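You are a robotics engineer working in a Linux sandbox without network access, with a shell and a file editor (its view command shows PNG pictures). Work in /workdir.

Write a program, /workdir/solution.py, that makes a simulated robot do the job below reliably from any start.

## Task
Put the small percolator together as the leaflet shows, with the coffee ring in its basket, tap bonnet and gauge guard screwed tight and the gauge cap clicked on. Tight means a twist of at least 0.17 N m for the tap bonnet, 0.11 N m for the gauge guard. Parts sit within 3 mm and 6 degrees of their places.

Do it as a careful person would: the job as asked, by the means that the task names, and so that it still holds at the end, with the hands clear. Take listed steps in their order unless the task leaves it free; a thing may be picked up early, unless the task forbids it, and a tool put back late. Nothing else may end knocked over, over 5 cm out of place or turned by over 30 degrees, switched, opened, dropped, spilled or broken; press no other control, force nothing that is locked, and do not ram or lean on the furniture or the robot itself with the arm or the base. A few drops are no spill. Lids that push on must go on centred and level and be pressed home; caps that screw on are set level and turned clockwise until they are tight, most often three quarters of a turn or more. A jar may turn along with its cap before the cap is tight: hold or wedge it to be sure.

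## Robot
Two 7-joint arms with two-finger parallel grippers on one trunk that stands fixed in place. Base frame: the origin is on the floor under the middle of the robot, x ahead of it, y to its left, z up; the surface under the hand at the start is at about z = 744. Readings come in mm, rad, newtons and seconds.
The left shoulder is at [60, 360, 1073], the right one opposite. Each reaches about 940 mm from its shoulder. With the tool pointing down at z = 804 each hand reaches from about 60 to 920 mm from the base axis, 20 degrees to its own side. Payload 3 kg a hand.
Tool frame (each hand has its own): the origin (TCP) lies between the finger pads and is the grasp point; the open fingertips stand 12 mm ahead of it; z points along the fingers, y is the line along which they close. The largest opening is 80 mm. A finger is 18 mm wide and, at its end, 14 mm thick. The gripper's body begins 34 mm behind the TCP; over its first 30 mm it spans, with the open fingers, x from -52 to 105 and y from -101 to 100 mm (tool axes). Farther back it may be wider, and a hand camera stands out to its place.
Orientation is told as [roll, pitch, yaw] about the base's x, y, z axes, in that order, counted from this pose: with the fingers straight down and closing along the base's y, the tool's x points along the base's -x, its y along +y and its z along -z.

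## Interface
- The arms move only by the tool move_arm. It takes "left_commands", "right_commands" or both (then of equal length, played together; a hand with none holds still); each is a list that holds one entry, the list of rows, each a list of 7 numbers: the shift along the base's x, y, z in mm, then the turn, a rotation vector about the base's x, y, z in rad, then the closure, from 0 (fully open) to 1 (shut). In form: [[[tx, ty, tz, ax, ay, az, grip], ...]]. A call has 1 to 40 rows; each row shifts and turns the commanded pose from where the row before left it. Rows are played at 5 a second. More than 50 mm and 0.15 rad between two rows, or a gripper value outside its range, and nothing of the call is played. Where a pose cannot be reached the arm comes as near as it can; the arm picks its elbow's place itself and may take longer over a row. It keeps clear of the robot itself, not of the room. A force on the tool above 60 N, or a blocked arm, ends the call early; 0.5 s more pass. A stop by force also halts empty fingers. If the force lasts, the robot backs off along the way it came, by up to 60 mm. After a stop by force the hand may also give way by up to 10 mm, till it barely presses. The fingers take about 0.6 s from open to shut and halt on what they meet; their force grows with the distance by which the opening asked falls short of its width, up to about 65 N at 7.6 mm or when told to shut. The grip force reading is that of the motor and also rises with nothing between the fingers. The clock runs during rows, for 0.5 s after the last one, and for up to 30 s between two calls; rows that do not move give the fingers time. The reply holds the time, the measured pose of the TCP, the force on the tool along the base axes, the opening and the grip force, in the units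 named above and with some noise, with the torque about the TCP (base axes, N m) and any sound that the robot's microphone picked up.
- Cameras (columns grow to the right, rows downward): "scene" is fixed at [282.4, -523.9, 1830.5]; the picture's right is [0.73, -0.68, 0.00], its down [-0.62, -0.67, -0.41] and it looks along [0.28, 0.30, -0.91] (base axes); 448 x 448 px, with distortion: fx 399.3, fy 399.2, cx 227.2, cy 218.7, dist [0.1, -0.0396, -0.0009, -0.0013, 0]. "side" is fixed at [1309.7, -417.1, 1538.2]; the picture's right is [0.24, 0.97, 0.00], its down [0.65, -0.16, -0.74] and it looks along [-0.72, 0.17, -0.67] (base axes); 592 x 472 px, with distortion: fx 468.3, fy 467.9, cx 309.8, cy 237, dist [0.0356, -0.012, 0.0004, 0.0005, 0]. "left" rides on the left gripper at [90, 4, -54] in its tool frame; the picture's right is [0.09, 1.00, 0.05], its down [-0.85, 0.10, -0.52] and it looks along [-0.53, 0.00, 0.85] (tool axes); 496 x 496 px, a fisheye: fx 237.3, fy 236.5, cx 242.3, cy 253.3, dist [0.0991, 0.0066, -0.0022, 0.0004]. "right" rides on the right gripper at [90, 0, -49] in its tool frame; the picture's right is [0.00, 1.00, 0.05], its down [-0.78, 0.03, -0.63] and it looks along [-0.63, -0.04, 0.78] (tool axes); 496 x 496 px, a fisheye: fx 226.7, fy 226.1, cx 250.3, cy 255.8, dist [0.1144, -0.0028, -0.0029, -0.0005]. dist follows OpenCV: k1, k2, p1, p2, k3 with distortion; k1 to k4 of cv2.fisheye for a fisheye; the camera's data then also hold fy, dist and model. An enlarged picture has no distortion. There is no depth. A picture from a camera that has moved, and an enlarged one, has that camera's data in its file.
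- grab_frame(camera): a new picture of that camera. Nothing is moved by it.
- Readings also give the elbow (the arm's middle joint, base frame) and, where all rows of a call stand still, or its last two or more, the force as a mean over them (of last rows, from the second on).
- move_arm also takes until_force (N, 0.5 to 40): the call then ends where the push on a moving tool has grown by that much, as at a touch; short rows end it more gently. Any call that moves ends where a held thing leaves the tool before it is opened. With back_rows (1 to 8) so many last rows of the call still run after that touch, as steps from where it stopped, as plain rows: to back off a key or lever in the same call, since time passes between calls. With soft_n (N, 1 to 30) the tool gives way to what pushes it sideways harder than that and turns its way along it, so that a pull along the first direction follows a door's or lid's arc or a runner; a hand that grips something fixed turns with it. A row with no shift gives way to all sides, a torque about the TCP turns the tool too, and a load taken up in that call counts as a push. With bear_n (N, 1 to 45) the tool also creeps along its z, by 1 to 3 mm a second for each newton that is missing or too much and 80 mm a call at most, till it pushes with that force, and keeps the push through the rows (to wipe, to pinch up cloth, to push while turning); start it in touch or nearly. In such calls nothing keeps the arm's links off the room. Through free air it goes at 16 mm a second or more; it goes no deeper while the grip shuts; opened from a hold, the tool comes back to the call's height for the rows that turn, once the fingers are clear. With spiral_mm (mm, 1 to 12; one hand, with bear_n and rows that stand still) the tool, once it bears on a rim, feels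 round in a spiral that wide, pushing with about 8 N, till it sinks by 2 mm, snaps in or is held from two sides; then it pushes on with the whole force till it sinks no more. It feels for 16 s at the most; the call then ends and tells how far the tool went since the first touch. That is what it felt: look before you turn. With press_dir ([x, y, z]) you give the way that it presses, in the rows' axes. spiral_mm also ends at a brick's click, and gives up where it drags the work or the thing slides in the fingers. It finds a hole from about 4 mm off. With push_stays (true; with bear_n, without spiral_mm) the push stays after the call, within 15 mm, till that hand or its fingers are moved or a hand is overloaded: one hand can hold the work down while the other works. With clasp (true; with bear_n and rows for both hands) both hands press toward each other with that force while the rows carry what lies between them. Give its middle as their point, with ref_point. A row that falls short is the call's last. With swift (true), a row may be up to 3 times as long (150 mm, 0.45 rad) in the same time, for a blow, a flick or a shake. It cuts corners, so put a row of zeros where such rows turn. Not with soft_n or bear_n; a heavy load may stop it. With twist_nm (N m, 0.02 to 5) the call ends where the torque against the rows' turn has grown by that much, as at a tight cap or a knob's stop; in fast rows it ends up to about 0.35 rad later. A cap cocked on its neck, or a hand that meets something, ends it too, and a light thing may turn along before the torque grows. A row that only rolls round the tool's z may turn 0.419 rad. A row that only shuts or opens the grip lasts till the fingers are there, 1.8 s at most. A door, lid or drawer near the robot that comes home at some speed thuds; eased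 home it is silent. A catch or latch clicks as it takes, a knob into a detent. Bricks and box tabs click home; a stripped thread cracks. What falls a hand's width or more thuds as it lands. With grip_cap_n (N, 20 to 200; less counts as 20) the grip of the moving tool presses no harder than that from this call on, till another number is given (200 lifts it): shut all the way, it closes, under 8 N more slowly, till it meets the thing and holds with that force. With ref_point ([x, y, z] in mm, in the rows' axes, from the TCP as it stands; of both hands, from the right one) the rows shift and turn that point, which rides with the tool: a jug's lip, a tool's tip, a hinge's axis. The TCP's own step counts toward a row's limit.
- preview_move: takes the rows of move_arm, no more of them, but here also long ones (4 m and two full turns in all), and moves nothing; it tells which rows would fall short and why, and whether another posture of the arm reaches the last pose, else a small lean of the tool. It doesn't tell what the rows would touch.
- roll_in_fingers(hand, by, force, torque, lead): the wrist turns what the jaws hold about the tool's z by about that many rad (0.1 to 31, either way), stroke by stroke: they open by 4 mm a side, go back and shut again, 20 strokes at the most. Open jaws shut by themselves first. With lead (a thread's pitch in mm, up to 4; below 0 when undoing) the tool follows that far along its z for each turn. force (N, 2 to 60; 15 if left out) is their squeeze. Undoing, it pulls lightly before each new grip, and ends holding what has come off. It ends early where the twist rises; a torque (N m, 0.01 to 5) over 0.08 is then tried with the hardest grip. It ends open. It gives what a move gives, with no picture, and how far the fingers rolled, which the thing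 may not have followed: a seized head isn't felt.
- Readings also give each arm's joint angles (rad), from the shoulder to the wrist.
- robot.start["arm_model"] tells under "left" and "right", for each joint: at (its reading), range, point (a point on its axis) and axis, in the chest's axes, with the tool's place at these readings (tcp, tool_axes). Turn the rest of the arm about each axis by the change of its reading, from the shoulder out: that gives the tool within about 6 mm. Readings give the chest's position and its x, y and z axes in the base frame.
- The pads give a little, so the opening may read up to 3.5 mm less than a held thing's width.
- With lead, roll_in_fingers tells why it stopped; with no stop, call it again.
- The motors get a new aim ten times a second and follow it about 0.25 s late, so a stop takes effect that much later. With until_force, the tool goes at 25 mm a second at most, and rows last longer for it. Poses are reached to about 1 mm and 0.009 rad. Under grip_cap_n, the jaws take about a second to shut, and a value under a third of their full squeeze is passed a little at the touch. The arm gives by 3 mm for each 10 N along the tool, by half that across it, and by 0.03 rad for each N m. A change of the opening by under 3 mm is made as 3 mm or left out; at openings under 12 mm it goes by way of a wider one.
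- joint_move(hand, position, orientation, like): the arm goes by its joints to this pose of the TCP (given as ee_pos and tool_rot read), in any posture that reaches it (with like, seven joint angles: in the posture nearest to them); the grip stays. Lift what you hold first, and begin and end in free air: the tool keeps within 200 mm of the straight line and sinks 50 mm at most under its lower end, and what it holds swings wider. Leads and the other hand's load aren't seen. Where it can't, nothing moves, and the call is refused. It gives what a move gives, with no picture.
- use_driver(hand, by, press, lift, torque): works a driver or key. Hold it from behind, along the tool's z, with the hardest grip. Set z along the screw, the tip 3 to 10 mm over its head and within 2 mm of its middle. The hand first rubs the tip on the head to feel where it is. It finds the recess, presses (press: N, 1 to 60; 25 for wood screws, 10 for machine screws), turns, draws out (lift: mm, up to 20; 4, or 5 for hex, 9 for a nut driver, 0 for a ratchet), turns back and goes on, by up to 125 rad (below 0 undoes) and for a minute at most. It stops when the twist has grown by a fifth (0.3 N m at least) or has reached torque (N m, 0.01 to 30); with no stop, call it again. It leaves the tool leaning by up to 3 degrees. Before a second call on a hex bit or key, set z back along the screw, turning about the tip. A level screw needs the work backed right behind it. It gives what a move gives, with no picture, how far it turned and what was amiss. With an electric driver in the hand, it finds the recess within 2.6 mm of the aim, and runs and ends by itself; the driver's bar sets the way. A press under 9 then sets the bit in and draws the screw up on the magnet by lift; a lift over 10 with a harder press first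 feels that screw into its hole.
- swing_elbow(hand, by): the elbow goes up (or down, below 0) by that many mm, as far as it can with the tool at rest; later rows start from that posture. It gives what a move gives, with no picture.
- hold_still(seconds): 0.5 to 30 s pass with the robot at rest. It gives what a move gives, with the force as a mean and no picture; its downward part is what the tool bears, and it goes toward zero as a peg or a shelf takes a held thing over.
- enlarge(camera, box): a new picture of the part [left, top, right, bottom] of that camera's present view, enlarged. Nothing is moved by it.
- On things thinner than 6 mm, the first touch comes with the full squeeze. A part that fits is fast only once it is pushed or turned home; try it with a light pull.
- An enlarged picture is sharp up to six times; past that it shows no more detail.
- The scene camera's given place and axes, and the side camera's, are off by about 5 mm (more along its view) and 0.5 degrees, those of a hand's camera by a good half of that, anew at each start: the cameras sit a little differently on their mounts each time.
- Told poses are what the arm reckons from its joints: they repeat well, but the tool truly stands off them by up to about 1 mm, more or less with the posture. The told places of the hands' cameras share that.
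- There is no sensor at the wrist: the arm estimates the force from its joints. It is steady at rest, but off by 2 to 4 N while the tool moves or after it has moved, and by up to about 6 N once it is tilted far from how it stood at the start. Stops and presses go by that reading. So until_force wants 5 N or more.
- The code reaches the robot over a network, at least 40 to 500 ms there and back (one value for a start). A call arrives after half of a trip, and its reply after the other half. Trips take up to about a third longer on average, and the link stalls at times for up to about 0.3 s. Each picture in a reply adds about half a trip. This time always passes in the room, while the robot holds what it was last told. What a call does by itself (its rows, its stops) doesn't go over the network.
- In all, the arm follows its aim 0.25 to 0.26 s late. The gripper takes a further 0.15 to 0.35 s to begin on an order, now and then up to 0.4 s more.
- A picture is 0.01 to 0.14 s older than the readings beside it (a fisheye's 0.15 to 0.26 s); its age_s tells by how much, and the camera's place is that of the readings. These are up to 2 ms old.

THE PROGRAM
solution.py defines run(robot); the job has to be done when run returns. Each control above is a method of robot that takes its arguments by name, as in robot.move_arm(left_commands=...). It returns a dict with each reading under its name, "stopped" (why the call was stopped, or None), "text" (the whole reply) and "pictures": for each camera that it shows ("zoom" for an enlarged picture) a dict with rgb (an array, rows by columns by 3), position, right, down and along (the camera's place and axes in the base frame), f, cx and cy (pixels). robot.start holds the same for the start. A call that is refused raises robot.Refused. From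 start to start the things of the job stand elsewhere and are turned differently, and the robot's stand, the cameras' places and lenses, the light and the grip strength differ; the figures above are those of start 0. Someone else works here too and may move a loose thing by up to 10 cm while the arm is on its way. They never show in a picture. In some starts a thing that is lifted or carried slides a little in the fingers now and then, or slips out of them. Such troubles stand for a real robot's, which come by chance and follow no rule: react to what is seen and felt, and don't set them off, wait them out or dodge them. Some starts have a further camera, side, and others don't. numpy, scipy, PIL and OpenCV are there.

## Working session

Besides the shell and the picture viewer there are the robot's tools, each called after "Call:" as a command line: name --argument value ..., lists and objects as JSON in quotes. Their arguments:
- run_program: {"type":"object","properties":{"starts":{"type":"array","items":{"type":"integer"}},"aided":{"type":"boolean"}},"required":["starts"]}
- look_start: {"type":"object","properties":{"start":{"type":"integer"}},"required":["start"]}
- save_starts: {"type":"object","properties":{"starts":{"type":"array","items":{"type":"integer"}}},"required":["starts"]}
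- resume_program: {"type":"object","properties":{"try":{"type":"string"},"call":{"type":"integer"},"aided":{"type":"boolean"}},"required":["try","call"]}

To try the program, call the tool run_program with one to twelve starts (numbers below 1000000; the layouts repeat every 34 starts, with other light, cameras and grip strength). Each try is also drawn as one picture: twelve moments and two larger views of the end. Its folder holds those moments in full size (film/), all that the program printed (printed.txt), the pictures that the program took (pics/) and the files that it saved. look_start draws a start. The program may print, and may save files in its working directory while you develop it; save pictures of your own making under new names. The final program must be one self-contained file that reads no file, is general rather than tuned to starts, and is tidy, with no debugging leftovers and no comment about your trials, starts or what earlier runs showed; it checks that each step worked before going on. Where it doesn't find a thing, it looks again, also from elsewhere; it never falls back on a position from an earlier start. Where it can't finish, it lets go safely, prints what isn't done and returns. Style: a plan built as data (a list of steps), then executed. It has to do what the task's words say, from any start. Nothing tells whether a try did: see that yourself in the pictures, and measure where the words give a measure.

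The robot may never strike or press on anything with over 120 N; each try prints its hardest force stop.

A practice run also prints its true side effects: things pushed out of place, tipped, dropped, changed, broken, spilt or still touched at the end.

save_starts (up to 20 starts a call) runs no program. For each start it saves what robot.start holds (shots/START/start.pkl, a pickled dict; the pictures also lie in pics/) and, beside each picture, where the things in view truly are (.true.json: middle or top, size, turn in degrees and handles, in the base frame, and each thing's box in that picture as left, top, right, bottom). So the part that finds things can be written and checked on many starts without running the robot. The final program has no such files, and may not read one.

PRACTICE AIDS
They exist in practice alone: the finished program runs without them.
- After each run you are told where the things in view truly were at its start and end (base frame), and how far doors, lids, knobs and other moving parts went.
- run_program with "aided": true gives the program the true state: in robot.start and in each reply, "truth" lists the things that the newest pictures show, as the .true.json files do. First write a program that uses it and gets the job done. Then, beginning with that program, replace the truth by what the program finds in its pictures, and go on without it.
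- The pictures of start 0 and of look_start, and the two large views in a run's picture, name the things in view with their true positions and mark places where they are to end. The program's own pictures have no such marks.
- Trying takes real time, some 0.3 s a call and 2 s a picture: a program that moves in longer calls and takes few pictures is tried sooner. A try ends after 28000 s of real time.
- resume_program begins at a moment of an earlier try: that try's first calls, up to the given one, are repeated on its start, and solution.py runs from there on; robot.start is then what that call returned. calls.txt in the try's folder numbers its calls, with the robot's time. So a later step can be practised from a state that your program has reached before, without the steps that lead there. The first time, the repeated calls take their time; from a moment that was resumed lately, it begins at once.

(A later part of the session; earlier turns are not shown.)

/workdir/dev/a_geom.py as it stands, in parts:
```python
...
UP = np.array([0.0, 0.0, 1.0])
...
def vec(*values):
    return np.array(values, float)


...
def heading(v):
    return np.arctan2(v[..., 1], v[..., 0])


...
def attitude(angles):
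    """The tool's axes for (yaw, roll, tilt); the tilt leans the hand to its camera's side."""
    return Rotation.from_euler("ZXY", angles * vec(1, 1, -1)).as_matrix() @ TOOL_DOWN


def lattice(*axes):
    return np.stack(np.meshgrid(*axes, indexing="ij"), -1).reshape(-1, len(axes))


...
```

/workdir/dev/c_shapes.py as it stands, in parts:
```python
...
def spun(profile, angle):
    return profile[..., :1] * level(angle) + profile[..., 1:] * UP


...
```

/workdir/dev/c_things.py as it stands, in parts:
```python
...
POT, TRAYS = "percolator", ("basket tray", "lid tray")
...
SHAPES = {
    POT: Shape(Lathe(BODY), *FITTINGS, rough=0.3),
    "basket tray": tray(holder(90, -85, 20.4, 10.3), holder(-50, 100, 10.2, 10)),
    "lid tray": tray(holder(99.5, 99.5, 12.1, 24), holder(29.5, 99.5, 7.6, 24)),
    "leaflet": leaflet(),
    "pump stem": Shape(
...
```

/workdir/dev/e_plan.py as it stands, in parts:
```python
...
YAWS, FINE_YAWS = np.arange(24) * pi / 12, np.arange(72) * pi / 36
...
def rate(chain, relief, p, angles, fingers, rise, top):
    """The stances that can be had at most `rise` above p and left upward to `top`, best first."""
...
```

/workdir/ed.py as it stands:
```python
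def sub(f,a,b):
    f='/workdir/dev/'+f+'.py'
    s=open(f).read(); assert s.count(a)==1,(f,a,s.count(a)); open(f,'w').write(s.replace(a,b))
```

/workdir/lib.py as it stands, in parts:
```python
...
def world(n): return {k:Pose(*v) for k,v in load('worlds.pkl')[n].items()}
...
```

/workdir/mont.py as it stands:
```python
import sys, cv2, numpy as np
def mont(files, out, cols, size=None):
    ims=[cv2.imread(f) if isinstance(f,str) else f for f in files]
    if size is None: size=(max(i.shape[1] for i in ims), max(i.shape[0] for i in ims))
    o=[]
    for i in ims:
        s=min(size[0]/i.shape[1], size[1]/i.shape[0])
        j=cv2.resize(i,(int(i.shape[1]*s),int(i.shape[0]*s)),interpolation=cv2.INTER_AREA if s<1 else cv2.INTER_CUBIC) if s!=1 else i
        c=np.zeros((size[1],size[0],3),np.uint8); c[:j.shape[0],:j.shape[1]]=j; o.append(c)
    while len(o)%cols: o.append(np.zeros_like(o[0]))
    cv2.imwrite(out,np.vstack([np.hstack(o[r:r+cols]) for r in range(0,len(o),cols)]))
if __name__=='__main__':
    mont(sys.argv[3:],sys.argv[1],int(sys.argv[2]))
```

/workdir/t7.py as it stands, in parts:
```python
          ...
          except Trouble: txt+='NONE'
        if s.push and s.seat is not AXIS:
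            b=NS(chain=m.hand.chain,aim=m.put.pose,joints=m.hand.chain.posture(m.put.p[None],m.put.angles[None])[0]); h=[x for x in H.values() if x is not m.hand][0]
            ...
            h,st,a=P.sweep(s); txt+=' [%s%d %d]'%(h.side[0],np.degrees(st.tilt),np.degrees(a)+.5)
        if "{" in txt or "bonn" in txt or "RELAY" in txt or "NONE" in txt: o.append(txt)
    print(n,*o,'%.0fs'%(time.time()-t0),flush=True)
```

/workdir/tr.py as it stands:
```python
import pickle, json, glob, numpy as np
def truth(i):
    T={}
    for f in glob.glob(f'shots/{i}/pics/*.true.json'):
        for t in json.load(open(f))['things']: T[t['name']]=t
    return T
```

```bash
cd /workdir && cat dev/g_scene.py dev/i_scout.py dev/z_debug.py dev/x3.py
```

```text
# ---------------------------------------------------------------- what stands where

TABLE = 740.0  # the table's rough height, till it is measured
SHOVE = 120.0  # how far someone else may have moved a part


class Scene:
    """The poses of the things as last seen, the parts that sit in the pot, and where missing ones last were."""

    def __init__(self, table):
        self.table, self.poses, self.seated, self.last = table, {}, [], {}

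    def loose(self):
        return {name: pose for name, pose in self.poses.items() if name in PARTS and name not in self.seated}

    def cloud(self, name):
        return self.poses[name].out(SHAPES[name].cloud)

    def forget(self, name):
        self.last[name] = self.poses.pop(name).p

    def things(self, *without):
        return [(SHAPES[name], pose) for name, pose in self.poses.items() if name not in without]

    def relief(self, *without):
        return Relief(self.table, [pose.out(shape.cloud) for shape, pose in self.things(*without)])

    def note(self, name, pose):
        """Parts that sit in the pot go with it."""
        for part in self.seated if name == POT else ():
            self.poses[part] = pose @ self.poses[POT].inverse() @ self.poses[part]
        self.poses[name] = pose

    def seat(self, part, height):
        return self.poses[POT] @ Pose(part.seat + height * UP)

    def at_seat(self, part, pose):
        return norm(self.seat(part, 0).into(pose.p)[:2]) < 12 and pose.p[2] > self.table + 50

    def off_trays(self, points):
        """How far each point lies outside the nearest tray."""
        return np.min([np.full(len(points), np.inf)] + [np.abs(self.poses[name].into(points)[:, :2]).max(1) - 138
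                                                        for name in TRAYS if name in self.poses], 0)

    def ground(self, middle, radius, step):
        """Points on the table and the trays' floors."""
        points = lattice(*[span(-radius, radius, step)] * 2, [0])
        points = points[norm(points) <= radius] + vec(*middle[:2], self.table)
        return points + np.multiply.outer(self.off_trays(points) < 0, TRAY_FLOOR * UP)

    def free_spots(self, part):
        """The roomiest spots on the trays and between them, at some distance from each other."""
        ends = [self.poses[name].p for name in TRAYS]
        points = self.ground(np.mean(ends, 0), 650, 12)
        off, between = self.off_trays(points), cKDTree(along(*ends, 10)).query(points)[0] < 110
        points = points[(off < -part.shape.radius - 20) | (off > part.shape.radius + 15) & between]
        others = np.concatenate([pose.out(shape.cloud[::5]) for shape, pose in self.things(part.name)])
        others = others[others[:, 2] > self.table + TRAY_FLOOR + 3]
        tall = others[others[:, 2] > self.table + 35]
        room = np.minimum(cKDTree(others[:, :2]).query(points[:, :2])[0] - part.shape.radius,
                          cKDTree(tall[:, :2]).query(points[:, :2])[0] / 3)
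        spots, least = [], 0.4 * room.max()
        while len(spots) < 8 and room.max() >= least:
            spots.append(points[room.argmax()])
            room[norm(points - spots[-1]) < 70] = -np.inf
        return np.array(spots)

    def fit(self, name, guess, views, reach, spin=False):
        """Fits a thing that rests on the table or a tray."""
        shape = SHAPES[name]
        if guess.lean > 0.3:
            doubt, turns = (reach, reach, 1.5, 0.08, 0.08, 0.15), 1
        else:
            swing = 0.3 if shape.spins > 1 else reach / 150 * (len(shape.pieces) > 1)
            doubt, turns = (reach, reach, 0.8, 0, 0, swing), shape.spins if spin else 1
        return best_of(Fitting(shape, guess @ upright(AXIS, 2 * pi * k / turns), views, doubt, self.things(name)).solve(reach)
                       for k in range(turns))

    def refine(self, name, views, reach, least=SEEN):
        """Notes a better pose for a known thing if these views show it; tells whether they do."""
        fit = self.fit(name, self.poses[name], views, reach, spin=True)
        D.fit("refine", name, fit, self.poses[name])  #D
        if fit.match > least:
            self.note(name, fit.pose)
        return fit.match > least

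    def level(self, views, near):
        """Fits the pot near one of these poses and takes the table's height from it; tells if its turn is sure."""
        body = best_of(Fitting(POT_BODY, pose, views, (8, 8, 8, 0, 0, 0)).solve(10) for pose in near)
        turns = [upright(AXIS, yaw) for yaw in span(0, 2 * pi, 0.04)]
        turned = max((Fitting(POT_FITTINGS, guess, views, (2, 2, 2, 0, 0, 0.04)).solve(4)
                      for guess in scan(POT_FITTINGS, body.pose.p[None], turns, views, 2, 6)),
                     key=lambda fit: (fit.match - 0.12) * fit.count)
        fit = Fitting(SHAPES[POT], turned.pose, views, (3, 3, 3, 0, 0, 0.02)).solve(3)
        D.fit("level %.2f %d" % (turned.match, turned.count), POT, fit, fit.pose, None, TAP)  #D
        if fit.match > 0.15:
            self.table, self.poses[POT] = fit.pose.p[2], fit.pose
            for name in {*TRAYS, "leaflet"} & set(self.poses):
                self.poses[name] = self.poses[name].shifted((self.table - self.poses[name].p[2]) * UP)
        return turned.match > FAINT and turned.count > 300

    def sketch(self, views):
        """Roughly finds the pot, the trays at its sides and the leaflet behind; tells whether all are known."""
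        self.level(views, scan(POT_BODY, self.ground(vec(650, -100), 520, 8), [ORIGIN], views, 7, 3))
        for name, beside, way in ((TRAYS[0], POT, (-50, 300)), (TRAYS[1], POT, (-80, -300)), ("leaflet", TRAYS[0], (260, 0))):
            if beside in self.poses:
                guesses = self.guesses(name, views, self.poses[beside].p[:2] + way, 280, STANDING, 4)
                fit = best_of((self.fit(name, guess, views, 13) for guess in guesses), 1)
                D.fit("sketch", name, fit, fit.pose)  #D
                if fit.likeness(1) > 0.22:
                    self.note(name, fit.pose)
        return {POT, *TRAYS, "leaflet"} <= set(self.poses)

    def turn_trays(self):
        """A tray's outline is the same four ways round; the part in its first holder tells which it is."""
        for tray, part in zip(TRAYS, ("pump stem", "gauge guard")):
            holder = SHAPES[tray].pieces[-2].at.p
            self.poses[tray] = min((self.poses[tray] @ upright(AXIS, k * pi / 2) for k in range(4)),
                                   key=lambda pose: norm(pose.out(holder) - self.poses[part].p))

    def guesses(self, name, views, middle, radius, rests, count):
        """Where in this circle the thing may be, by these views."""
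        shape = SHAPES[name]
        step = 0.75 * np.sqrt(shape.size)
        places = self.ground(middle, radius, step)
        if shape.size > 100:
            places[:, 2] = self.table
        poses = []
        for lean, roll in np.radians(rests):
            axes = turn(vec(0, lean, 0)) @ turn(roll * UP)
            foot = -axes @ shape.middle * (1, 1, 0) - (shape.cloud @ axes[2]).min() * UP if lean else AXIS
            yaws = np.arange(0, 2 * pi, 1.6 * step / shape.size) if lean else shape.yaws
            poses += [upright(AXIS, yaw) @ Pose(foot, axes) for yaw in yaws]
        if shape.size < 100:
            places = places[self.relief(name, *TRAYS).lack(places[:, None], 6, 0) < 0.5]
            places = places[views[0].shows(places + poses[0].out(shape.middle), self.things(name, *TRAYS))]
        return scan(shape, places, poses, views, 0.6 * step, count)


# ---------------------------------------------------------------- getting about and looking

class Scout:
    """Moves the hands about and keeps the scene up to date."""

    def __init__(self, robot):
        self.robot, self.scene = robot, Scene(TABLE)
        self.hands = [Hand(robot, side) for side in ("left", "right")]
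        self.planner = Planner(self.hands, self.scene)

    def berth(self, hand):
        """Where a hand waits out of the way."""
        bearing = 0.85 * np.sign(hand.chain.shoulder[1])
        return Stance(vec(*(hand.chain.shoulder + 400 * level(bearing))[:2], self.scene.table + HIGH), bearing)

    def way(self, hand, start, goal):
        load = load_of(hand.part, hand.held) if hand.part else finger_points(hand.gap, hand.gap)
        return route(hand.chain, self.scene.relief(), start, goal, load)

    def travel(self, hand, goal):
        way = [goal] if hand.offset(goal) < 10 else self.way(hand, hand.stance, goal)
        if not way:
            via = replace(self.berth(hand), yaw=0.0).shifted(vec(150, -hand.chain.shoulder[1], 0))
            legs = self.way(hand, hand.stance, via), self.way(hand, via, goal)
            if not all(legs):
                raise Trouble(f"the {hand.side} hand has no free way")
            way = legs[0] + legs[1]
        other = self.hands[hand is self.hands[0]]
        if min((stance.p[1] - other.aim.p[1]) * np.sign(hand.chain.shoulder[1]) for stance in way) < 430:
            self.park(other)
        D.log("  travel", hand.side, goal.p, np.degrees(goal.angles).round())  #D
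        hand.follow(way)

    def park(self, hand):
        if hand.offset(self.berth(hand)) > 30:
            way = self.way(hand, hand.stance, self.berth(hand))
            if not way:
                raise Trouble(f"the {hand.side} hand has no free way")
            hand.follow(way)

    def visit(self, point, height, tried):
        """Takes a hand to where it sees the point from a new side."""
        hand, stance = self.planner.lookout(vec(*point[:2], self.scene.table), height, tried)
        self.travel(hand, stance)
        tried.append(hand.pose.out(hand.bracket.p))
        return hand

    def survey(self):
        """Finds the pot, the trays, the leaflet and all parts."""
        scene, tried = self.scene, []
        for hand in self.hands:
            calibrated = hand.calibrate()
            if hand.aim.p[2] < TABLE + HIGH or not calibrated:
                hand.shift(max(TABLE + HIGH - hand.aim.p[2], 30) * UP)
            calibrated or hand.calibrate()
        views = [hand.frame() for hand in self.hands]
        views += [View(picture) for name, picture in self.robot.start["pictures"].items() if name in ("scene", "side")]
        for point in ((600, 200), (600, -400), (750, -100), None):
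            if scene.sketch(views):
                break
            if not point:
                raise Trouble("the pot, the trays and the leaflet were not all found")
            views.append(self.visit(point, HIGH, tried).frame())
        D.scene(scene)  #D
        pot = [hand.zoom(scene.cloud(POT), 20) for hand in self.hands]
        scene.level(pot, [scene.poses[POT]])
        for index, tray in enumerate(TRAYS):
            hand = self.visit(scene.poses[tray].p, HIGH, [])
            pot.append(hand.zoom(scene.cloud(POT)))
            sure = scene.level(pot, [scene.poses[POT]])
            frame = hand.frame()
            for name in (tray, "leaflet"):
                scene.refine(name, [frame], 10)
            self.search(hand, [name for name in PARTS if PARTS[name].tray == index], scene.poses[tray].p, 300, frame)
            tried.append(frame.eye)
        while not sure:
            if len(pot) > 6:
                raise Trouble("the pot's tap and gauge were not found")
            pot.append(self.visit(scene.poses[POT].p, HIGH + 30, [view.eye for view in pot]).zoom(scene.cloud(POT), 20))
            sure = scene.level(pot[-2:], [scene.poses[POT]])
        for name in PARTS:
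            if name not in scene.poses and not self.find(name, scene.poses[TRAYS[PARTS[name].tray]].p, 300, tried):
                raise Trouble(f"the {name} was not found")
        scene.turn_trays()
        D.scene(scene)  #D

    def examine(self, hand, name, pose, reach=4):
        view = hand.zoom(pose.out(SHAPES[name].cloud), reach + 6)
        fit = self.scene.fit(name, pose, [view], reach, spin=True)
        D.fit("examine", name, fit, pose)  #D
        return fit

    def spot(self, hand, name, areas):
        """Seeks a part in these (view, middle, radius), and notes it if an enlarged view bears it out."""
        scene, best, pose = self.scene, SEEN, None
        unlikely = 0.0 if PARTS[name].tippy or name in scene.last else 0.12
        for rests, handicap in ((STANDING, 0.0), (SHAPES[name].lying, unlikely)):
            if rests and best < SURE:
                fits = [scene.fit(name, guess, [view], 5) for view, middle, radius in areas
                        for guess in scene.guesses(name, [view], middle, radius, rests, 5 if len(areas) == 1 else 2)]
                for fit in sorted(fits, key=lambda fit: -fit.likeness(0.75))[:3]:
                    if fit.likeness(0.75) > 0.15 and fit.sight > 0.4 and best < SURE:
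                        fit = self.examine(hand, name, fit.pose)
                        if fit.likeness(0.35) - handicap > best and fit.sight > 0.4:
                            best, pose = fit.likeness(0.35) - handicap, fit.pose
        if pose:
            scene.note(name, pose)

    def search(self, hand, names, middle, radius, frame=None):
        """Seeks these parts in a circle from where the hand is: first all of it at once, then piece by piece."""
        middle, names = vec(*middle[:2], self.scene.table), sorted(names, key=lambda name: -SHAPES[name].size)
        pieces = [(middle + 0.7 * radius * way, 0.5 * radius) for way in [AXIS, *level(np.arange(6) * pi / 3)]]
        for circles in [[(middle, radius)]] + [pieces] * (radius > 200):
            names = [name for name in names if name not in self.scene.poses]
            areas = [(frame or hand.frame() if size > 200 else hand.zoom(at + circle(size, 20), 20), at, size)
                     for at, size in circles if names]
            for name in names:
                self.spot(hand, name, areas)

    def find(self, name, near, radius, tried=()):
        """Seeks a part from one place after another, first around the given point."""
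        tried, scene = list(tried), self.scene
        around = sorted((scene.poses[thing].p for thing in (POT, *TRAYS)), key=lambda point: norm(point - near))
        D.log("FIND", name, near, radius)  #D
        for middle, size, height in ([(near, radius, CLEAR + 50), (near, 300, HIGH), (near, radius, CLEAR + 50)]
                                     + [(point, 350, HIGH) for point in around]):
            missing = [other for other in PARTS if other not in scene.poses]
            self.search(self.visit(middle, height, tried), missing, middle, size)
            if name in scene.poses:
                return True
        return False

    def review(self, hand, point, sought):
        """Checks what stands around a point and seeks, once, what is gone; tells whether all was in its place."""
        frame, scene = hand.frame(), self.scene
        before = {name: pose for name, pose in scene.loose().items() if name not in sought}
        for tray in TRAYS:
            if norm((scene.poses[tray].p - point)[:2]) < 260:
                scene.refine(tray, [frame], 3)
        for name, pose in before.items():
            fit = scene.fit(name, pose, [frame], 3) if norm((pose.p - point)[:2]) < 260 else best_of([])
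            if fit.sight > 0.6 and (fit.likeness(0.75) < SEEN or norm(fit.pose.p - pose.p) > 4):
                D.fit("suspect", name, fit, pose)  #D
                fit = self.examine(hand, name, pose)
                if fit.match > SEEN:
                    scene.note(name, fit.pose)
                elif fit.match < FAINT and fit.sight > 0.5:
                    scene.forget(name)
                    sought.add(name)
        for name, pose in before.items():
            self.search(hand, [name], pose.p, SHOVE)
        for name, pose in before.items():
            name in scene.poses or self.find(name, pose.p, SHOVE, [frame.eye])
        return (norm(hand.pose.p - frame.tool.p) < 2
                and all(name in scene.poses and norm(scene.poses[name].p - pose.p) < 6 for name, pose in before.items()))




import pickle, traceback
np.set_printoptions(suppress=True)
TRUE = {"pump stem": "pump stem", "stem spring": "stem spring", "basket": "coffee basket", "coffee ring": "coffee filter ring",
        "spreader plate": "spreader plate", "lid": "percolator lid", "seat cup": "tap seat cup", "tap spring": "tap spring",
        "bonnet": "tap bonnet", "gauge guard": "gauge guard", "sight tube": "sight tube", "gauge cap": "gauge cap"}
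def world_of(T):
    W = {}
    for n, m in TRUE.items():
        if m in T:
            t = T[m]
            R = turn(rad(t["yaw"]) * UP) @ turn(vec(0, rad(t["tilt"]) * (t["tilt"] > 25), 0))
            W[n] = Pose(vec(*t["centre"]) - R[:, 2] * t["size"][2] / 2, R)
    if "small percolator" in T:
        t = T["small percolator"]; a = rad(t["yaw"])
        W["percolator"] = upright((t["centre"][0] - 28.5 * sin(a), t["centre"][1] + 28.5 * cos(a), t["foot_top_z"][0]), a - pi / 2)
    for n in TRAYS:
        if n in T: W[n] = upright((*T[n]["centre"][:2], T[n]["foot_top_z"][0]), rad(T[n]["yaw"] + 90))
    return W
def flat(p): return None if p is None else (p.p, p.R)
class Debug:
    def __init__(s): s.lines, s.T, s.time, s.calls, s.views, s.fits, s.last, s.raw = [], {}, 0.0, 0, {}, [], None, {}
    def wrap(s, robot):
        class Proxy:
            start, Refused = robot.start, robot.Refused
            def __getattr__(_, name):
                def call(**k):
                    r = getattr(robot, name)(**k); s.calls += 1; s.last = r
                    s.time = r.get("time", s.time)
                    if r.get("pictures"): s.T.update({t["name"]: t for t in r.get("truth") or []})
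                    return r
                return call
        s.T.update({t["name"]: t for t in robot.start.get("truth") or []})
        return Proxy()
    def log(s, *a):
        line = "%4d %4.0f " % (s.calls, s.time) + " ".join(str(np.round(x, 2)) if isinstance(x, (np.ndarray, float)) else str(x) for x in a)
        with open("log.txt", "a") as f: f.write(" ".join(line.split("\n")) + "\n")
    def acted(s, arm, control, k):
        r = arm.reply; heard = [l for l in r["text"].split("\n") if l.startswith("heard")]
        if r["stopped"] or heard: s.log("   >", control, str(r["stopped"])[:110], *heard)
    def shot(s, hand, view):
        pic = list(s.last["pictures"].values())[0]; view.id = s.calls
        s.views[view.id] = ({k: v for k, v in pic.items() if k != "rgb"}, flat(hand.mount), round(hand.gap), flat(view.tool), s.last.get("truth"), len(s.views) + 1)
    def fit(s, tag, name, fit, guess, tool=None, at=None):
        W = world_of(s.T); at = SHAPES[name].height / 2 * UP if at is None else at
        R = np.eye(3) if tool is None else turn(stance_of(tool).yaw * UP)
        err = "err %s" % np.round((fit.pose.out(at) - W[name].out(at)) @ R, 1) if name in W else ""
        s.log("   ", tag, name, "m %.2f s %.2f" % (fit.match, fit.sight), "d", np.round((fit.pose.out(at) - guess.out(at)) @ R, 1), "lean %.1f" % np.degrees(fit.pose.lean), err, "#%d" % len(s.fits))
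        s.fits.append((tag, name, s.raw.get(id(fit), (None, None))[1], flat(fit.pose), fit.match)); s.raw.clear()
    def truly(s, part):
        W = world_of(s.T)
        if part.name in W and POT in W:
            t = s.T[TRUE[part.name]]; s.log("   TRUE", W[POT].into(W[part.name].p) - part.seat, "tilt", t["tilt"], "yaw", t["yaw"], "pot", W[POT].p, s.T["small percolator"]["yaw"])
    def scene(s, scene):
        W = world_of(s.T); s.log("SCENE table", scene.table, *["%s %s" % (n, np.round(p.p - W[n].p, 1) if n in W else np.round(p.p)) for n, p in scene.poses.items()])
D = Debug()
NAMES = {id(v): k for k, v in SHAPES.items()}
_solve = Fitting.solve
def solve(self, reach):
    fit = _solve(self, reach)
    D.raw[id(fit)] = fit, (flat(self.about @ self.within), [(getattr(v, "id", None), [(NAMES[id(a)], flat(b)) for a, b in v.covers[1:]]) for v in self.views], self.doubt,
                      [(NAMES[id(a)], flat(b)) for a, b in self.things], flat(self.about), reach)
    return fit
Fitting.solve = solve
_run = run
def run(robot):
    try: _run(robot)
    except Exception: print(traceback.format_exc()[-900:]); D.log(traceback.format_exc())
    D.log("END"); pickle.dump((D.views, D.fits), open("debug.pkl", "wb"))
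PLAN = [s for s in PLAN if s[1:2] not in (("pump stem",), ("stem spring",), ("basket",), ("coffee ring",), ("spreader plate",))]
```

```bash
cd /workdir && sed -i 's/aim=toolpose(S,h),side=h)/aim=toolpose(S,h),side=h,offset=lambda s:99)/' t7.py && export OMP_NUM_THREADS=1 OPENBLAS_NUM_THREADS=1 && (python3 t7.py $(seq 0 2 33) > /tmp/a.txt 2>&1 & python3 t7.py $(seq 1 2 33) > /tmp/b.txt 2>&1; wait; sort -n /tmp/a.txt /tmp/b.txt)
```

```text
0 cup l22/5.0 {0.0 z254 top335} bonn l22/5.1 [l28 80] cap r0/0.0 {NOBRACE} 5s
1 cup l22/5.0 {0.6 z254 top349} bonn l22/5.0 [r28 80] cap r0/0.2 {1.1 z254 top335} 6s
2 cup l22/3.9 {3.4 z257 top335} bonn l22/3.9 [r28 80] cap r-8/0.5 {1.7 z254 top335} 6s
3 cup r22/4.2 {NOBRACE} bonn l-42>50/13.7 [l28 80] cap r0/0.0 {NOBRACE} 14s
4 cup l0/0.0 RELAY r22/4.2 {1.1 z254 top335} spri l0/0.1 RELAY r22/5.8/6 bonn l8>-3/0.3 RELAY r-48>43/12.5 [r22 55] cap r0/0.0 {2.1 z254 top335} 38s
5 cup l22/3.8 {0.0 z254 top335} bonn l22/3.9 [l28 80] cap r0/0.3 {2.8 z254 top335} 6s
6 cup l22/4.1 {0.0 z254 top335} bonn l22>-71/16.2 [l28 80] cap r-15/2.5 {3.9 z254 top335} 14s
7 cup l0/0.7 RELAY r22/3.8 {NOBRACE} bonn r-8>3/0.5 RELAY r-48>43/10.8 [r28 80] cap r0/0.0 {NOBRACE} 16s
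8 cup l28/5.8 {0.8 z254 top335} bonn l28/5.8 [r28 80] cap r0/0.0 {0.9 z254 top335} 6s
9 cup r22/3.9 {NOBRACE} bonn r-8>3/0.6 RELAY r-48>43/11.6 [r28 85] cap r-8/0.4 {NOBRACE} 22s
10 cup l22/4.7 {0.0 z254 top335} bonn l28>-75/18.5 [r28 75] cap r0/0.0 {4.4 z255 top335} 12s
11 cup r22/4.3 {NOBRACE} bonn l22/4.9 [l28 80] cap r0/0.0 {9.5 z257 top335} 5s
12 cup l28/5.9 {0.0 z254 top384} bonn l-8>3/0.2 RELAY l-48>43/12.9 [r28 80] cap r0/0.0 {1.0 z254 top335} 22s
13 cup l22/4.0 {0.0 z254 top335} bonn l-42>47/12.6 [l28 85] cap r0/0.0 {2.2 z254 top335} 14s
14 cup l22/5.4 {0.9 z254 top357} bonn l0>-11/1.1 RELAY r-48>44/11.8 [r28 75] cap r0/0.1 {0.7 z254 top335} 23s
15 cup l22/3.8 {1.8 z284 top366} bonn l-48>41/11.6 [r28 80] cap r-8/0.3 {2.2 z254 top335} 12s
16 cup l22/4.6 {0.0 z254 top335} bonn r28>-75/20.2 [l22 75] cap r-8/0.4 {2.1 z254 top335} 15s
17 cup l22/4.9 {0.0 z254 top335} bonn l-54>49/16.8 [r28 80] cap r0/0.0 {4.1 z254 top335} 14s
18 cup l22/3.7 {0.0 z254 top335} bonn l-42>47/12.6 [l28 80] cap r0/0.0 {3.8 z254 top335} 13s
19 cup l22/4.5 {0.0 z254 top335} bonn l22/4.6 [l28 80] cap r0/0.0 {5.3 z254 top335} 6s
20 cup l28/4.6 {0.0 z254 top335} bonn l28/4.6 [l28 80] cap r0/0.0 {NOBRACE} 5s
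21 cup l22/3.9 {0.0 z254 top335} bonn l22/3.9 [l28 80] cap r-8/1.0 {6.0 z257 top364} 5s
22 cup l22/4.1 {0.6 z254 top335} bonn l22/4.2 [r28 80] cap r0/0.0 {NOBRACE} 5s
23 cup r28/4.4 {NOBRACE} bonn r28>-75/19.5 [r22 75] cap r0/0.0 {9.3 z257 top335} 12s
24 cup l22/3.8 {0.8 z254 top335} bonn l-54>49/16.2 [l28 85] cap r0/0.1 {1.7 z254 top335} 13s
25 cup r22/4.7 {NOBRACE} spri l-15/1.4 RELAY r22/5.5/6 bonn r22/4.5 [r28 60] cap r0/0.0 {NOBRACE} 19s
26 cup l22/4.7 {0.0 z254 top335} bonn l22/4.6 [l28 80] cap r-8/0.3 {NOBRACE} 5s
27 cup l22/5.0 {0.0 z254 top335} bonn r22/4.4 [l28 80] cap r0/0.0 {NOBRACE} 5s
28 cup l22/4.0 {0.0 z254 top335} bonn l22/4.0 [l28 80] cap r0/0.0 {2.8 z255 top335} 5s
29 cup r22/4.5 {NOBRACE} bonn r28>-75/18.2 [r22 75] cap r0/0.5 {NOBRACE} 12s
30 cup l22/5.6 {0.0 z254 top335} bonn r22/3.9 [r28 80] cap r0/0.1 {NOBRACE} 5s
31 cup r28/5.4 {NOBRACE} bonn r28/4.6 [r22 70] cap r0/0.0 {10.7 z257 top335} 4s
32 cup l22/4.4 {0.0 z254 top335} bonn l22/4.6 [r22 75] cap r0/1.2 {0.9 z254 top335} 5s
33 cup l22/4.6 {0.0 z254 top335} bonn l-54>49/16.7 [r28 85] cap r0/0.0 {2.2 z254 top335} 11s
```

```bash
cd /workdir && cat dev/c_things.py && cat lib.py && python3 -c "
from lib import *
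for n in range(34):
    W=world(n); print(n, W[POT].p.round(), round(np.degrees(heading(W[POT].R[:,0]))), end=' | ')
"
```

```text
def pipe(toward, height, radius, length):
    """A pipe that leaves the pot's wall."""
    axes = turn(heading(toward) * UP) @ turn(vec(0, pi / 2, 0))
    return Lathe([(0, 0), (radius, 0), (radius, length), (0, length)], Pose(84 * unit(toward) + height * UP, axes))


def circle(radius, height):
    return spun(vec(radius, height), np.arange(8) * pi / 4)


def spring(radius, height, wire, colour):
    coil = Coil(radius, height, wire)
    return Shape(coil, spots=[(colour, coil.core[48::3])], lying=FLAT, spins=6)


def holder(x, y, inner, top):
    return Blank([(inner, TRAY_FLOOR), (inner + 3.2, TRAY_FLOOR), (inner + 3.2, top), (inner, top)], Pose(vec(x, y, 0)))


def tray(*holders):
    pieces = [Block((-135, -135, 0), (135, 135, TRAY_FLOOR - 0.1))]
    for side in np.arange(4) * pi / 2:
        pieces += [Lines([((139, -122, 10.5), (139, 122, 10.5))], 5, upright(AXIS, side)),
                   Block((134, -127, 0), (138.5, 127, 10.4), upright(AXIS, side)),
                   Block((184, -12, 0), (190, 12, 10.4), upright(AXIS, side + pi / 4))]
    square = circle(1, 0) @ turn(pi / 8 * UP) / cos(pi / 8)
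    return Shape(*pieces, *holders, spots=[("blue", 126 * square + TRAY_FLOOR * UP), ("warm", 156 * square)],
                 yaws=span(-0.78, 0.78, 0.07), rough=0.6)


def leaflet():
    sheet = Pose(vec(0, 0, 1.5), turn(vec(0, rad(29), 0)))
    margins = [("grey", sheet.out(lattice([-1], [y], span(20, 280, 40)))) for y in (-190, 190)]
    return Shape(Block((-1, -210, 0), (1, 210, 297), sheet, "yz"), Block((4, -205, 10), (12, 205, 303), sheet),
                 spots=margins + [("warm", lattice([-25], span(-190, 190, 50), [0]))],
                 yaws=span(-0.8, 0.8, 0.06), rough=1.5)


TRAY_FLOOR, RIM = 4.0, 225.0
AXIS, TAP, GAUGE = vec(0, 0, 0), vec(130.7, 0, 0), 119 * level(rad(50))
STANDING, FLAT = [(0, 0)], [(90, 0)]
POT, TRAYS = "percolator", ("basket tray", "lid tray")
BODY = [(0, 5), (86.2, 5), (86.2, 55.6), (85.2, 55.7), (85.2, 223), (83, 223.2), (83, 58), (26, 58), (26, 72),
        (22.7, 72), (19.7, 65.5), (19.7, 61), (0, 61)]
FITTINGS = [
    Block((-25, 86, 188), (25, 112, 195), sharp="xy"), Block((-25, -112, 188), (25, -86, 195), sharp="xy"),
    Lathe([(0, 45.5), (5.7, 45.5), (7.4, 67.5), (12.8, 67.5), (12.8, 73.5), (0, 73.5)], Pose(TAP)),
    Lathe([(9.4, 73.5), (12.8, 73.5), (12.8, 97.4), (10.7, 97.4), (9.4, 96.1)], Pose(TAP)),
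    Lathe([(0, 62.8), (11.8, 62.8), (11.8, 81), (7.45, 81), (7.45, 88.3), (0, 88.3)], Pose(GAUGE)),
    pipe(TAP, 78, 6.9, 37), pipe(GAUGE, 69.5, 5.3, 28)]
POT_BODY, POT_FITTINGS = Shape(Lathe(BODY), rough=0.6), Shape(Blank(BODY), *FITTINGS)
SHAPES = {
    POT: Shape(Lathe(BODY), *FITTINGS, rough=0.3),
    "basket tray": tray(holder(90, -85, 20.4, 10.3), holder(-50, 100, 10.2, 10)),
    "lid tray": tray(holder(99.5, 99.5, 12.1, 24), holder(29.5, 99.5, 7.6, 24)),
    "leaflet": leaflet(),
    "pump stem": Shape(
        Lathe([(0, 0), (19.4, 0), (19.4, 1.3), (5, 7), (5, 68.6), (9, 68.6), (9, 71), (5, 71), (5, 148.3),
               (3.6, 149.7), (0, 149.7)]), lying=[(95, 0)]),
    "stem spring": spring(7.93, 15.8, 0.9, "grey"),
    "basket": Shape(
        Lathe([(5.4, 0), (66, 0), (66, 41.7), (63.2, 41.7), (63.2, 1.5), (9, 1.5), (9, 47.9), (5.4, 47.9)]), rough=0.3),
    "coffee ring": Shape(
        Lathe([(20, 2), (26, 0), (41, 0), (47, 2.5), (52.4, 8.5), (47.5, 15.3), (41, 18.3), (26, 18.3),
               (20.2, 16.2), (17, 13), (15.3, 9)]), rough=0.4),
    "spreader plate": Shape(
        Lathe([(9.8, 0), (68.2, 0), (68.2, 1.3), (13.5, 1.3), (13.5, 15.3), (9.8, 15.3)]), rough=0.3),
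    "lid": Shape(
        Lathe([(0, 0), (81, 0), (81, 7.5), (87.8, 7.5), (87.8, 10.1), (8.5, 25), (8.5, 32.2), (16.3, 32.2),
               (16.3, 44), (14, 46.5), (0, 46.5)]), rough=0.3),
    "seat cup": Shape(
        Lathe([(0, 0), (6, 0), (9, 3.7), (9, 15.8), (4, 15.8), (4, 36.8), (3.2, 37.8), (0, 37.8)]),
        spots=[("red", circle(7, 12))], lying=FLAT),
    "tap spring": spring(6.62, 13.8, 0.8, "gold"),
    "bonnet": Shape(
        Lathe([(0, 21), (13.5, 21), (13.5, 0), (17.6, 0), (17.6, 9), (17, 9), (17, 24.7), (13, 28.8), (0, 28.8)]),
        Block((-9.5, -3.7, 28.8), (9.5, 3.7, 54.8), sharp="xyz"),
        spots=[("red", circle(2, 47)), ("black", circle(13, 13))], lying=[(92, 0), (103, 90)], spins=5),
    "gauge guard": Shape(
        Lathe([(7.8, 0), (10.85, 0), (10.85, 124.6), (8.7, 124.6), (7.8, 123.6)]),
        spots=[("black", circle(8, 113))], lying=FLAT),
    "sight tube": Shape(
        Lathe([(0, 0), (6.5, 0), (6.5, 125.3), (5.7, 126.6), (0, 126.6)]), spots=[("grey", circle(3, 123))], lying=FLAT),
    "gauge cap": Shape(
        Lathe([(0, 18), (11, 18), (11, 0), (14.85, 0), (14.85, 8.1), (14.75, 8.1), (14.75, 19.7), (12, 23.8), (0, 23.8)]),
        spots=[("grey", circle(7, 22))], lying=FLAT),
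}


import pickle,glob,time,sys,json,os
from mont import mont
from tr import truth
for f in os.environ.get('PARTS','a_geom b_kin c_shapes c_things c_parts d_vision d_hand e_plan g_scene h_planner').split():
    exec(compile(open(f'dev/{f}.py').read(),f'dev/{f}.py','exec'))
class _D:
    def __getattr__(s,n): return lambda *a,**k: None
D=_D()
np.set_printoptions(suppress=True,precision=2,linewidth=200)
def load(f): return pickle.load(open(f,'rb'))
TRUE = {"pump stem": "pump stem", "stem spring": "stem spring", "basket": "coffee basket", "coffee ring": "coffee filter ring",
        "spreader plate": "spreader plate", "lid": "percolator lid", "seat cup": "tap seat cup", "tap spring": "tap spring",
        "bonnet": "tap bonnet", "gauge guard": "gauge guard", "sight tube": "sight tube", "gauge cap": "gauge cap"}
def world_of(T):
    if isinstance(T,list): T={t['name']:t for t in T}
    W = {}
    for n, m in TRUE.items():
        if m in T:
            t = T[m]
            R = turn(rad(t["yaw"]) * UP) @ turn(vec(0, rad(t["tilt"]), 0))
            W[n] = Pose(vec(*t["centre"]) - R[:, 2] * t["size"][2] / 2, R)
    if "small percolator" in T:
        t = T["small percolator"]; a = rad(t["yaw"])
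        W["percolator"] = upright((t["centre"][0] - 28.5 * sin(a), t["centre"][1] + 28.5 * cos(a), t["foot_top_z"][0]), a - pi / 2)
    for n in ("basket tray", "lid tray"):
        if n in T:
            W[n] = upright((*T[n]["centre"][:2], T[n]["foot_top_z"][0]), rad(T[n]["yaw"]+90))
    if "percolator leaflet" in T:
        t = T["percolator leaflet"]; a = rad(t["yaw"] + 90)
        W["leaflet"] = upright(vec(*t["centre"][:2], t["foot_top_z"][0]) - 96 * level(a), a)
    return W
def draw(view,items,s=1,things=(),crop=None,gamma=.75):
    im=cv2.resize((255*(view.rgb[:,:,::-1]/255.)**gamma).astype(np.uint8),None,fx=s,fy=s,interpolation=cv2.INTER_CUBIC); U=[]
    for shape,pose in items:
        p,t,_=edges_in_sight(shape,pose,view,things)
        if not len(p): continue
        m=view.match(pose.out(p)[None],(t@pose.R.T)[None],.3*view.scale(pose.p))[0]
        for u,k in zip(view.project(pose.out(p)),m):
            cv2.circle(im,tuple(int(v) for v in np.rint(((u+.5)*s-.5)*8)),int(6*max(1,s*.7)),(0,255,0) if k>.35 else (255,0,255),-1,cv2.LINE_AA,3); U.append(u*s)
    if crop and U:
        U=np.array(U); c=(U.min(0)+U.max(0))/2; h=(U.max(0)-U.min(0)).max()/2+crop*s; a=np.maximum(c-h,0).astype(int); b=(c+h).astype(int); im=im[a[1]:b[1],a[0]:b[0]]
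    return im
def cont(view):
    return cv2.cvtColor((255*norm(view.contours)).astype(np.uint8),cv2.COLOR_GRAY2BGR)
def toolpose(st,h): return Pose(np.array(st[h+'_ee_pos'],float),Rotation.from_euler('xyz',st[h+'_tool_rot']).as_matrix()@TOOL_DOWN)
def survey(i):
    D=load(f'runs/010_start{i}/survey.pkl'); V={}
    for h in ('left','right'):
        m,q=find_mount([View(D[f'{h}_fin{s}'][0]) for s in (1,-1)],toolpose(D[h+'_0'][1],h),80.)
        for k,(c,st) in D.items():
            if k.startswith(h): V[k]=View(c,m,[(hand_shape(80.),toolpose(st,h))])
        V[h]=(m,q)
    return V
SURVEYS=[0,1,4,9,12,13,14,16,21,27,29,31]
def closeups():
    out=[]
    for i in (8,28,6,14):
        D=load(f'runs/015_start{i}/views.pkl'); M={}
        for h in ('left','right'):
            M[h],q=find_mount([View(D[f'{h}_fin{s}'][0]) for s in (1,-1)],toolpose(D[h+'_0'][1],h),80.)
        for k,(c,st,T,h) in D.items():
            if k.endswith(':z'):
                cov=[(hand_shape(80.),toolpose(st,h))]; f=D.get(k[:-1]+'f')
                out.append((i,k.split(':')[1],View(c,M[h],cov),f and View(f[0],M[h],cov),world_of(T)))
    return out
def others(W,*n): return [(SHAPES[k],p) for k,p in W.items() if k not in n]
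def spinfit(shape,pose,V,doubt,th,reach):
    d=list(doubt); 
    if shape.spins>1 and pose.lean<.5: d[5]=.5
    return max((Fitting(shape,pose@upright((0,0,0),k*2*pi/shape.spins),V,d,th).solve(reach) for k in range(shape.spins)),key=lambda f:f.match)
def world(n): return {k:Pose(*v) for k,v in load('worlds.pkl')[n].items()}
def topdown(sc,mark=None,half=260):
    m=sc.relief().maps[0]-sc.table; im=cv2.applyColorMap((np.sqrt(m.clip(0)/270)*255).clip(0,255).astype(np.uint8),cv2.COLORMAP_TURBO)
    c=((sc.poses[mark].p[:2]-Relief.CORNER)/2).astype(int); cv2.circle(im,(int(c[1]),int(c[0])),9,(255,255,255),1); h=half//2
    return im[c[0]-h:c[0]+h,c[1]-h:c[1]+h][::-1,::-1].copy()
0 [ 697. -292.  744.] 144 | 1 [ 698. -114.  735.] -144 | 2 [764. 111. 735.] -171 | 3 [ 670. -298.  746.] 130 | 4 [ 746. -119.  749.] -122 | 5 [ 617. -121.  730.] 135 | 6 [ 562. -116.  748.] 155 | 7 [ 745. -344.  744.] -151 | 8 [627. -77. 741.] -136 | 9 [ 719. -349.  734.] -163 | 10 [ 731. -182.  748.] 171 | 11 [ 671. -267.  742.] 146 | 12 [ 724. -105.  733.] -135 | 13 [ 664. -121.  736.] 157 | 14 [633.  26. 742.] -126 | 15 [788.  29. 738.] -166 | 16 [609. -84. 743.] 174 | 17 [ 741. -181.  741.] 175 | 18 [ 638. -109.  747.] 127 | 19 [ 705. -192.  733.] 159 | 20 [ 674. -201.  739.] 129 | 21 [ 688. -136.  732.] 141 | 22 [ 815. -136.  742.] 163 | 23 [ 671. -309.  746.] 167 | 24 [750.  51. 749.] 167 | 25 [ 770. -268.  734.] -127 | 26 [ 689. -259.  742.] 139 | 27 [ 765. -321.  737.] 123 | 28 [654. -98. 735.] 143 | 29 [ 664. -366.  744.] 159 | 30 [ 738. -284.  737.] 171 | 31 [ 664. -320.  741.] 160 | 32 [563. -69. 749.] -175 | 33 [ 729. -140.  732.] -177 | 
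```

View /workdir/start0/pics/000_side.png

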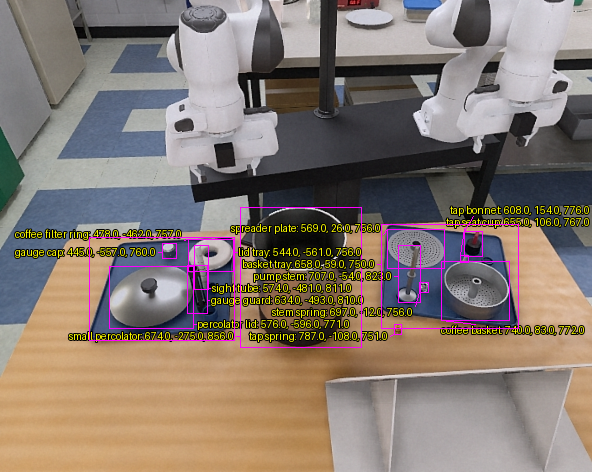

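```bash
cd /workdir && for s in 42 37 47 54; do echo "== $s"; awk '/STEP fit seat cup/,/STEP fit tap spring/' runs/019_start$s/log.txt | grep -A30 lowered | grep "lowered\|pressed\|TRUE\|>" | cut -c1-170; done; for d in runs/016* runs/017* runs/018*; do echo "== $d"; awk '/STEP fit seat cup/,/STEP fit tap spring/' $d/log.txt | grep "pressed" -A1| grep "pressed\|TRUE" | cut -c1-170; done
```

```text
== 42
  85  113   lowered to 89.38 floor 71.5 off [ 0.88 -0.46] F [-0.4  0.9  0.8]
  86  113    TRUE [ 0.33  1.08 90.  ] tilt 1 yaw -115.0 pot [626.5 -77.2 741. ] -46.0
  87  116   pressed 16 to 76.64 F [-1.4  1.3 10.2] gap 4.3
  88  116    TRUE [-0.39  1.78 77.  ] tilt 1 yaw -115.0 pot [626.5 -77.2 741. ] -46.0
  89  119   pressed 26 to 72.85 F [-8.2 -0.5 25.6] gap 3.9
  90  119    TRUE [-0.39  1.78 75.  ] tilt 1 yaw -115.0 pot [625.5 -78.2 740. ] -46.0
  93  123    TRUE [ 0.33  1.08 74.  ] tilt 1 yaw -114.0 pot [626.5 -77.2 741. ] -46.0
== 37
 118  169   lowered to 89.44 floor 71.5 off [ 0.35 -0.16] F [ 0.1  0.7 -0.5]
 119  169    TRUE [ 0.1  -0.99 90.  ] tilt 0 yaw -91.0 pot [ 670.32 -297.83  746.  ] -140.0
 120  172   pressed 16 to 85.08 F [-0.9  3.9 14.8] gap 3.8
 121  172    TRUE [-0.67 -0.34 86.  ] tilt 0 yaw -90.0 pot [ 670.32 -297.83  746.  ] -140.0
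 122  175   pressed 26 to 73.09 F [-5.4  7.1 25.2] gap 3.8
 123  175    TRUE [-0.67 -0.34 74.  ] tilt 2 yaw -88.0 pot [ 670.32 -297.83  746.  ] -140.0
 126  180    TRUE [-0.67 -0.34 75.  ] tilt 1 yaw -88.0 pot [ 670.32 -297.83  746.  ] -140.0
== 47
 150  255   lowered to 90.08 floor 71.5 off [-0.93 -0.56] F [-0.9  1.4  1.7]
 151  255    TRUE [ 0.88  0.3  91.  ] tilt 0 yaw -76.0 pot [ 664.23 -121.14  736.  ] -113.0
 152  259   pressed 16 to 82.68 F [-2.8  3.4 12.6] gap 4.4
 153  259    TRUE [ 0.88  0.3  84.  ] tilt 1 yaw -77.0 pot [ 664.23 -121.14  736.  ] -113.0
 154  263   pressed 26 to 72.1 F [-8.4  9.5 26.1] gap 4.1
 155  263    TRUE [-0.43  0.83 74.  ] tilt 1 yaw -77.0 pot [ 662.23 -120.14  735.  ] -113.0
 158  268    TRUE [ 0.88  0.3  75.  ] tilt 1 yaw -78.0 pot [ 664.23 -121.14  736.  ] -113.0
== 54
 108  155   lowered to 93.06 floor 71.5 off [0.34 1.06] F [-0.3 -1.5  0.3]
 109  155    TRUE [ 0.4  -2.01 93.  ] tilt 1 yaw -12.0 pot [ 673.94 -201.15  739.  ] -141.0
 110  158   pressed 16 to 87.37 F [-3.1  3.2 15.8] gap 4.2
 111  158    TRUE [-0.38 -1.39 88.  ] tilt 1 yaw -12.0 pot [ 673.94 -201.15  739.  ] -141.0
 112  161   pressed 26 to 82.67 F [-8.3  6.3 24.1] gap 3.5
 113  161    TRUE [-1.79 -1.53 87.  ] tilt 6 yaw -11.0 pot [ 670.94 -198.15  735.  ] -141.0
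 114  165   pressed 35 to 63.73 F [-6.3  4.  26.1] gap 3.5
 115  165    TRUE [-6.15 -0.57 75.  ] tilt 23 yaw -5.0 pot [ 666.94 -192.15  730.  ] -141.0
 118  169    TRUE [-0.53  0.02 75.  ] tilt 6 yaw -7.0 pot [ 673.94 -201.15  739.  ] -141.0
== runs/016_start13
== runs/016_start2
== runs/016_start20
== runs/016_start8
== runs/017_start37
  96  134   pressed 16 to 83.36 F [-1.6  2.2 14.4] gap 3.7 chest axes: [[1.0, 0.0, 0.0002], [0.0, 1.0, -0.0001], [-0.0002, 0.0001, 1.0]]
  97  134    TRUE [-0.67 -0.34 84.  ] tilt 0 yaw -77.0 pot [ 670.32 -297.83  746.  ] -140.0
  98  138   pressed 26 to 72.9 F [-5.4  7.4 26.4] gap 3.5 chest axes: [[1.0, 0.0, 0.0006], [0.0, 1.0, -0.0003], [-0.0006, 0.0003, 1.0]]
  99  138    TRUE [-0.02  0.42 74.  ] tilt 1 yaw -78.0 pot [ 670.32 -297.83  746.  ] -140.0
== runs/017_start42
 204  215   pressed 16 to 73.39 F [-2.7  1.  13.1] gap 4.3 chest axes: [[1.0, 0.0, 0.0003], [0.0, 1.0, -0.0001], [-0.0003, 0.0001, 1.0]]
 205  215    TRUE [ 1.02  1.8  74.  ] tilt 0 yaw -118.0 pot [626.5 -77.2 741. ] -46.0
== runs/017_start47
== runs/017_start54
 110  145   pressed 16 to 87.79 F [-4.   2.2 15.1] gap 4.4 chest axes: [[1.0, 0.0, 0.0004], [0.0, 1.0, -0.0001], [-0.0004, 0.0001, 1.0]]
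 111  145    TRUE [-0.38 -1.39 88.  ] tilt 1 yaw -14.0 pot [ 673.94 -201.15  739.  ] -141.0
 112  148   pressed 26 to 77.1 F [-6.9  3.9 20.9] gap 4.0 chest axes: [[1.0, 0.0, 0.0006], [0.0, 1.0, -0.0002], [-0.0006, 0.0002, 1.0]]
 113  148    TRUE [ 0.25 -0.61 78.  ] tilt 1 yaw -13.0 pot [ 673.94 -201.15  738.  ] -141.0
 114  151   pressed 35 to 70.48 F [-17.3  13.9  34.1] gap 4.0 chest axes: [[1.0, 0.0, 0.0011], [0.0, 1.0, -0.0005], [-0.0011, 0.0005, 1.0]]
 115  151    TRUE [-1.16 -0.76 76.  ] tilt 1 yaw -13.0 pot [ 670.94 -197.15  734.  ] -141.0
== runs/018_start42
== runs/018_start47
```

```bash
cd /workdir && python3 - <<'E'
from ed import sub
sub('h_planner','''        spots = np.r_[[59 * UP], spun(vec(55, 32), heading(lid.p - busy.aim.p) + vec(-1, 0, 1))] + lid.p
        angles = lattice(YAWS, np.radians([-15, 0, 15]), np.radians([-30, -15, 0, 15, 28]))
        p = np.repeat(spots, len(angles), 0)
        stances = rate(hand.chain, relief, p, np.tile(angles, (len(spots), 1)), fingers, 10, p[:, 2])
''','''        angles = lattice(YAWS, np.radians([-15, 0, 15]), np.radians([-60, -45, -30, -15, 0, 15, 28]))
        p = lid.p + SHAPES["lid"].height * UP - 12 * attitude(angles)[..., 2]
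        stances = rate(hand.chain, relief, p, angles, fingers, 15, p[:, 2])
''')
sub('h_planner','just over the lid that',"just over the lid's knob that")
E
sed -i 's/if s.push and s.seat is not AXIS/if s.push and s.seat is TAP/; s/if "{" in txt or "bonn" in txt or "RELAY" in txt or "NONE" in txt: o.append(txt)/o.append(txt)\n        if s.name==os.environ.get("UPTO"): break/' t7.py
export OMP_NUM_THREADS=1 OPENBLAS_NUM_THREADS=1 UPTO="seat cup" && (python3 t7.py $(seq 0 2 33) > /tmp/a.txt 2>&1 & python3 t7.py $(seq 1 2 33) > /tmp/b.txt 2>&1; wait; sort -n /tmp/a.txt /tmp/b.txt | sed 's/stem.*lid//')
```

```text
0   cup l22/5.0 {0.3 z282 top335} 1s
1   cup l22/5.0 {1.5 z284 top400} 1s
2   cup l22/3.9 {4.0 z285 top372} 1s
3   cup r22/4.2 {NOBRACE} 1s
4   cup l0/0.0 RELAY r22/4.2 {4.1 z285 top344} 5s
5   cup l22/3.8 {0.3 z282 top335} 1s
6   cup l22/4.1 {0.3 z282 top335} 1s
7   cup l0/0.7 RELAY r22/3.8 {NOBRACE} 5s
8   cup l28/5.8 {1.6 z284 top359} 1s
9   cup r22/3.9 {NOBRACE} 1s
10   cup l22/4.7 {0.3 z282 top335} 1s
11   cup r22/4.3 {16.0 z283 top346} 1s
12   cup l28/5.9 {1.3 z282 top400} 1s
13   cup l22/4.0 {0.3 z282 top335} 1s
14   cup l22/5.4 {3.9 z285 top352} 1s
15   cup l22/3.8 {1.7 z284 top366} 1s
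16   cup l22/4.6 {0.3 z282 top335} 1s
17   cup l22/4.9 {0.3 z282 top335} 1s
18   cup l22/3.7 {0.3 z282 top335} 1s
19   cup l22/4.5 {0.3 z282 top335} 1s
20   cup l28/4.6 {0.3 z282 top335} 1s
21   cup l22/3.9 {0.3 z282 top335} 1s
22   cup l22/4.1 {1.4 z284 top335} 1s
23   cup r28/4.4 {NOBRACE} 1s
24   cup l22/3.8 {1.8 z284 top335} 1s
25   cup r22/4.7 {NOBRACE} 1s
26   cup l22/4.7 {0.3 z282 top335} 1s
27   cup l22/5.0 {0.3 z282 top335} 1s
28   cup l22/4.0 {0.3 z282 top335} 1s
29   cup r22/4.5 {NOBRACE} 1s
30   cup l22/5.6 {0.3 z282 top335} 1s
31   cup r28/5.4 {NOBRACE} 1s
32   cup l22/4.4 {1.4 z282 top335} 1s
33   cup l22/4.6 {0.3 z282 top335} 1s
```

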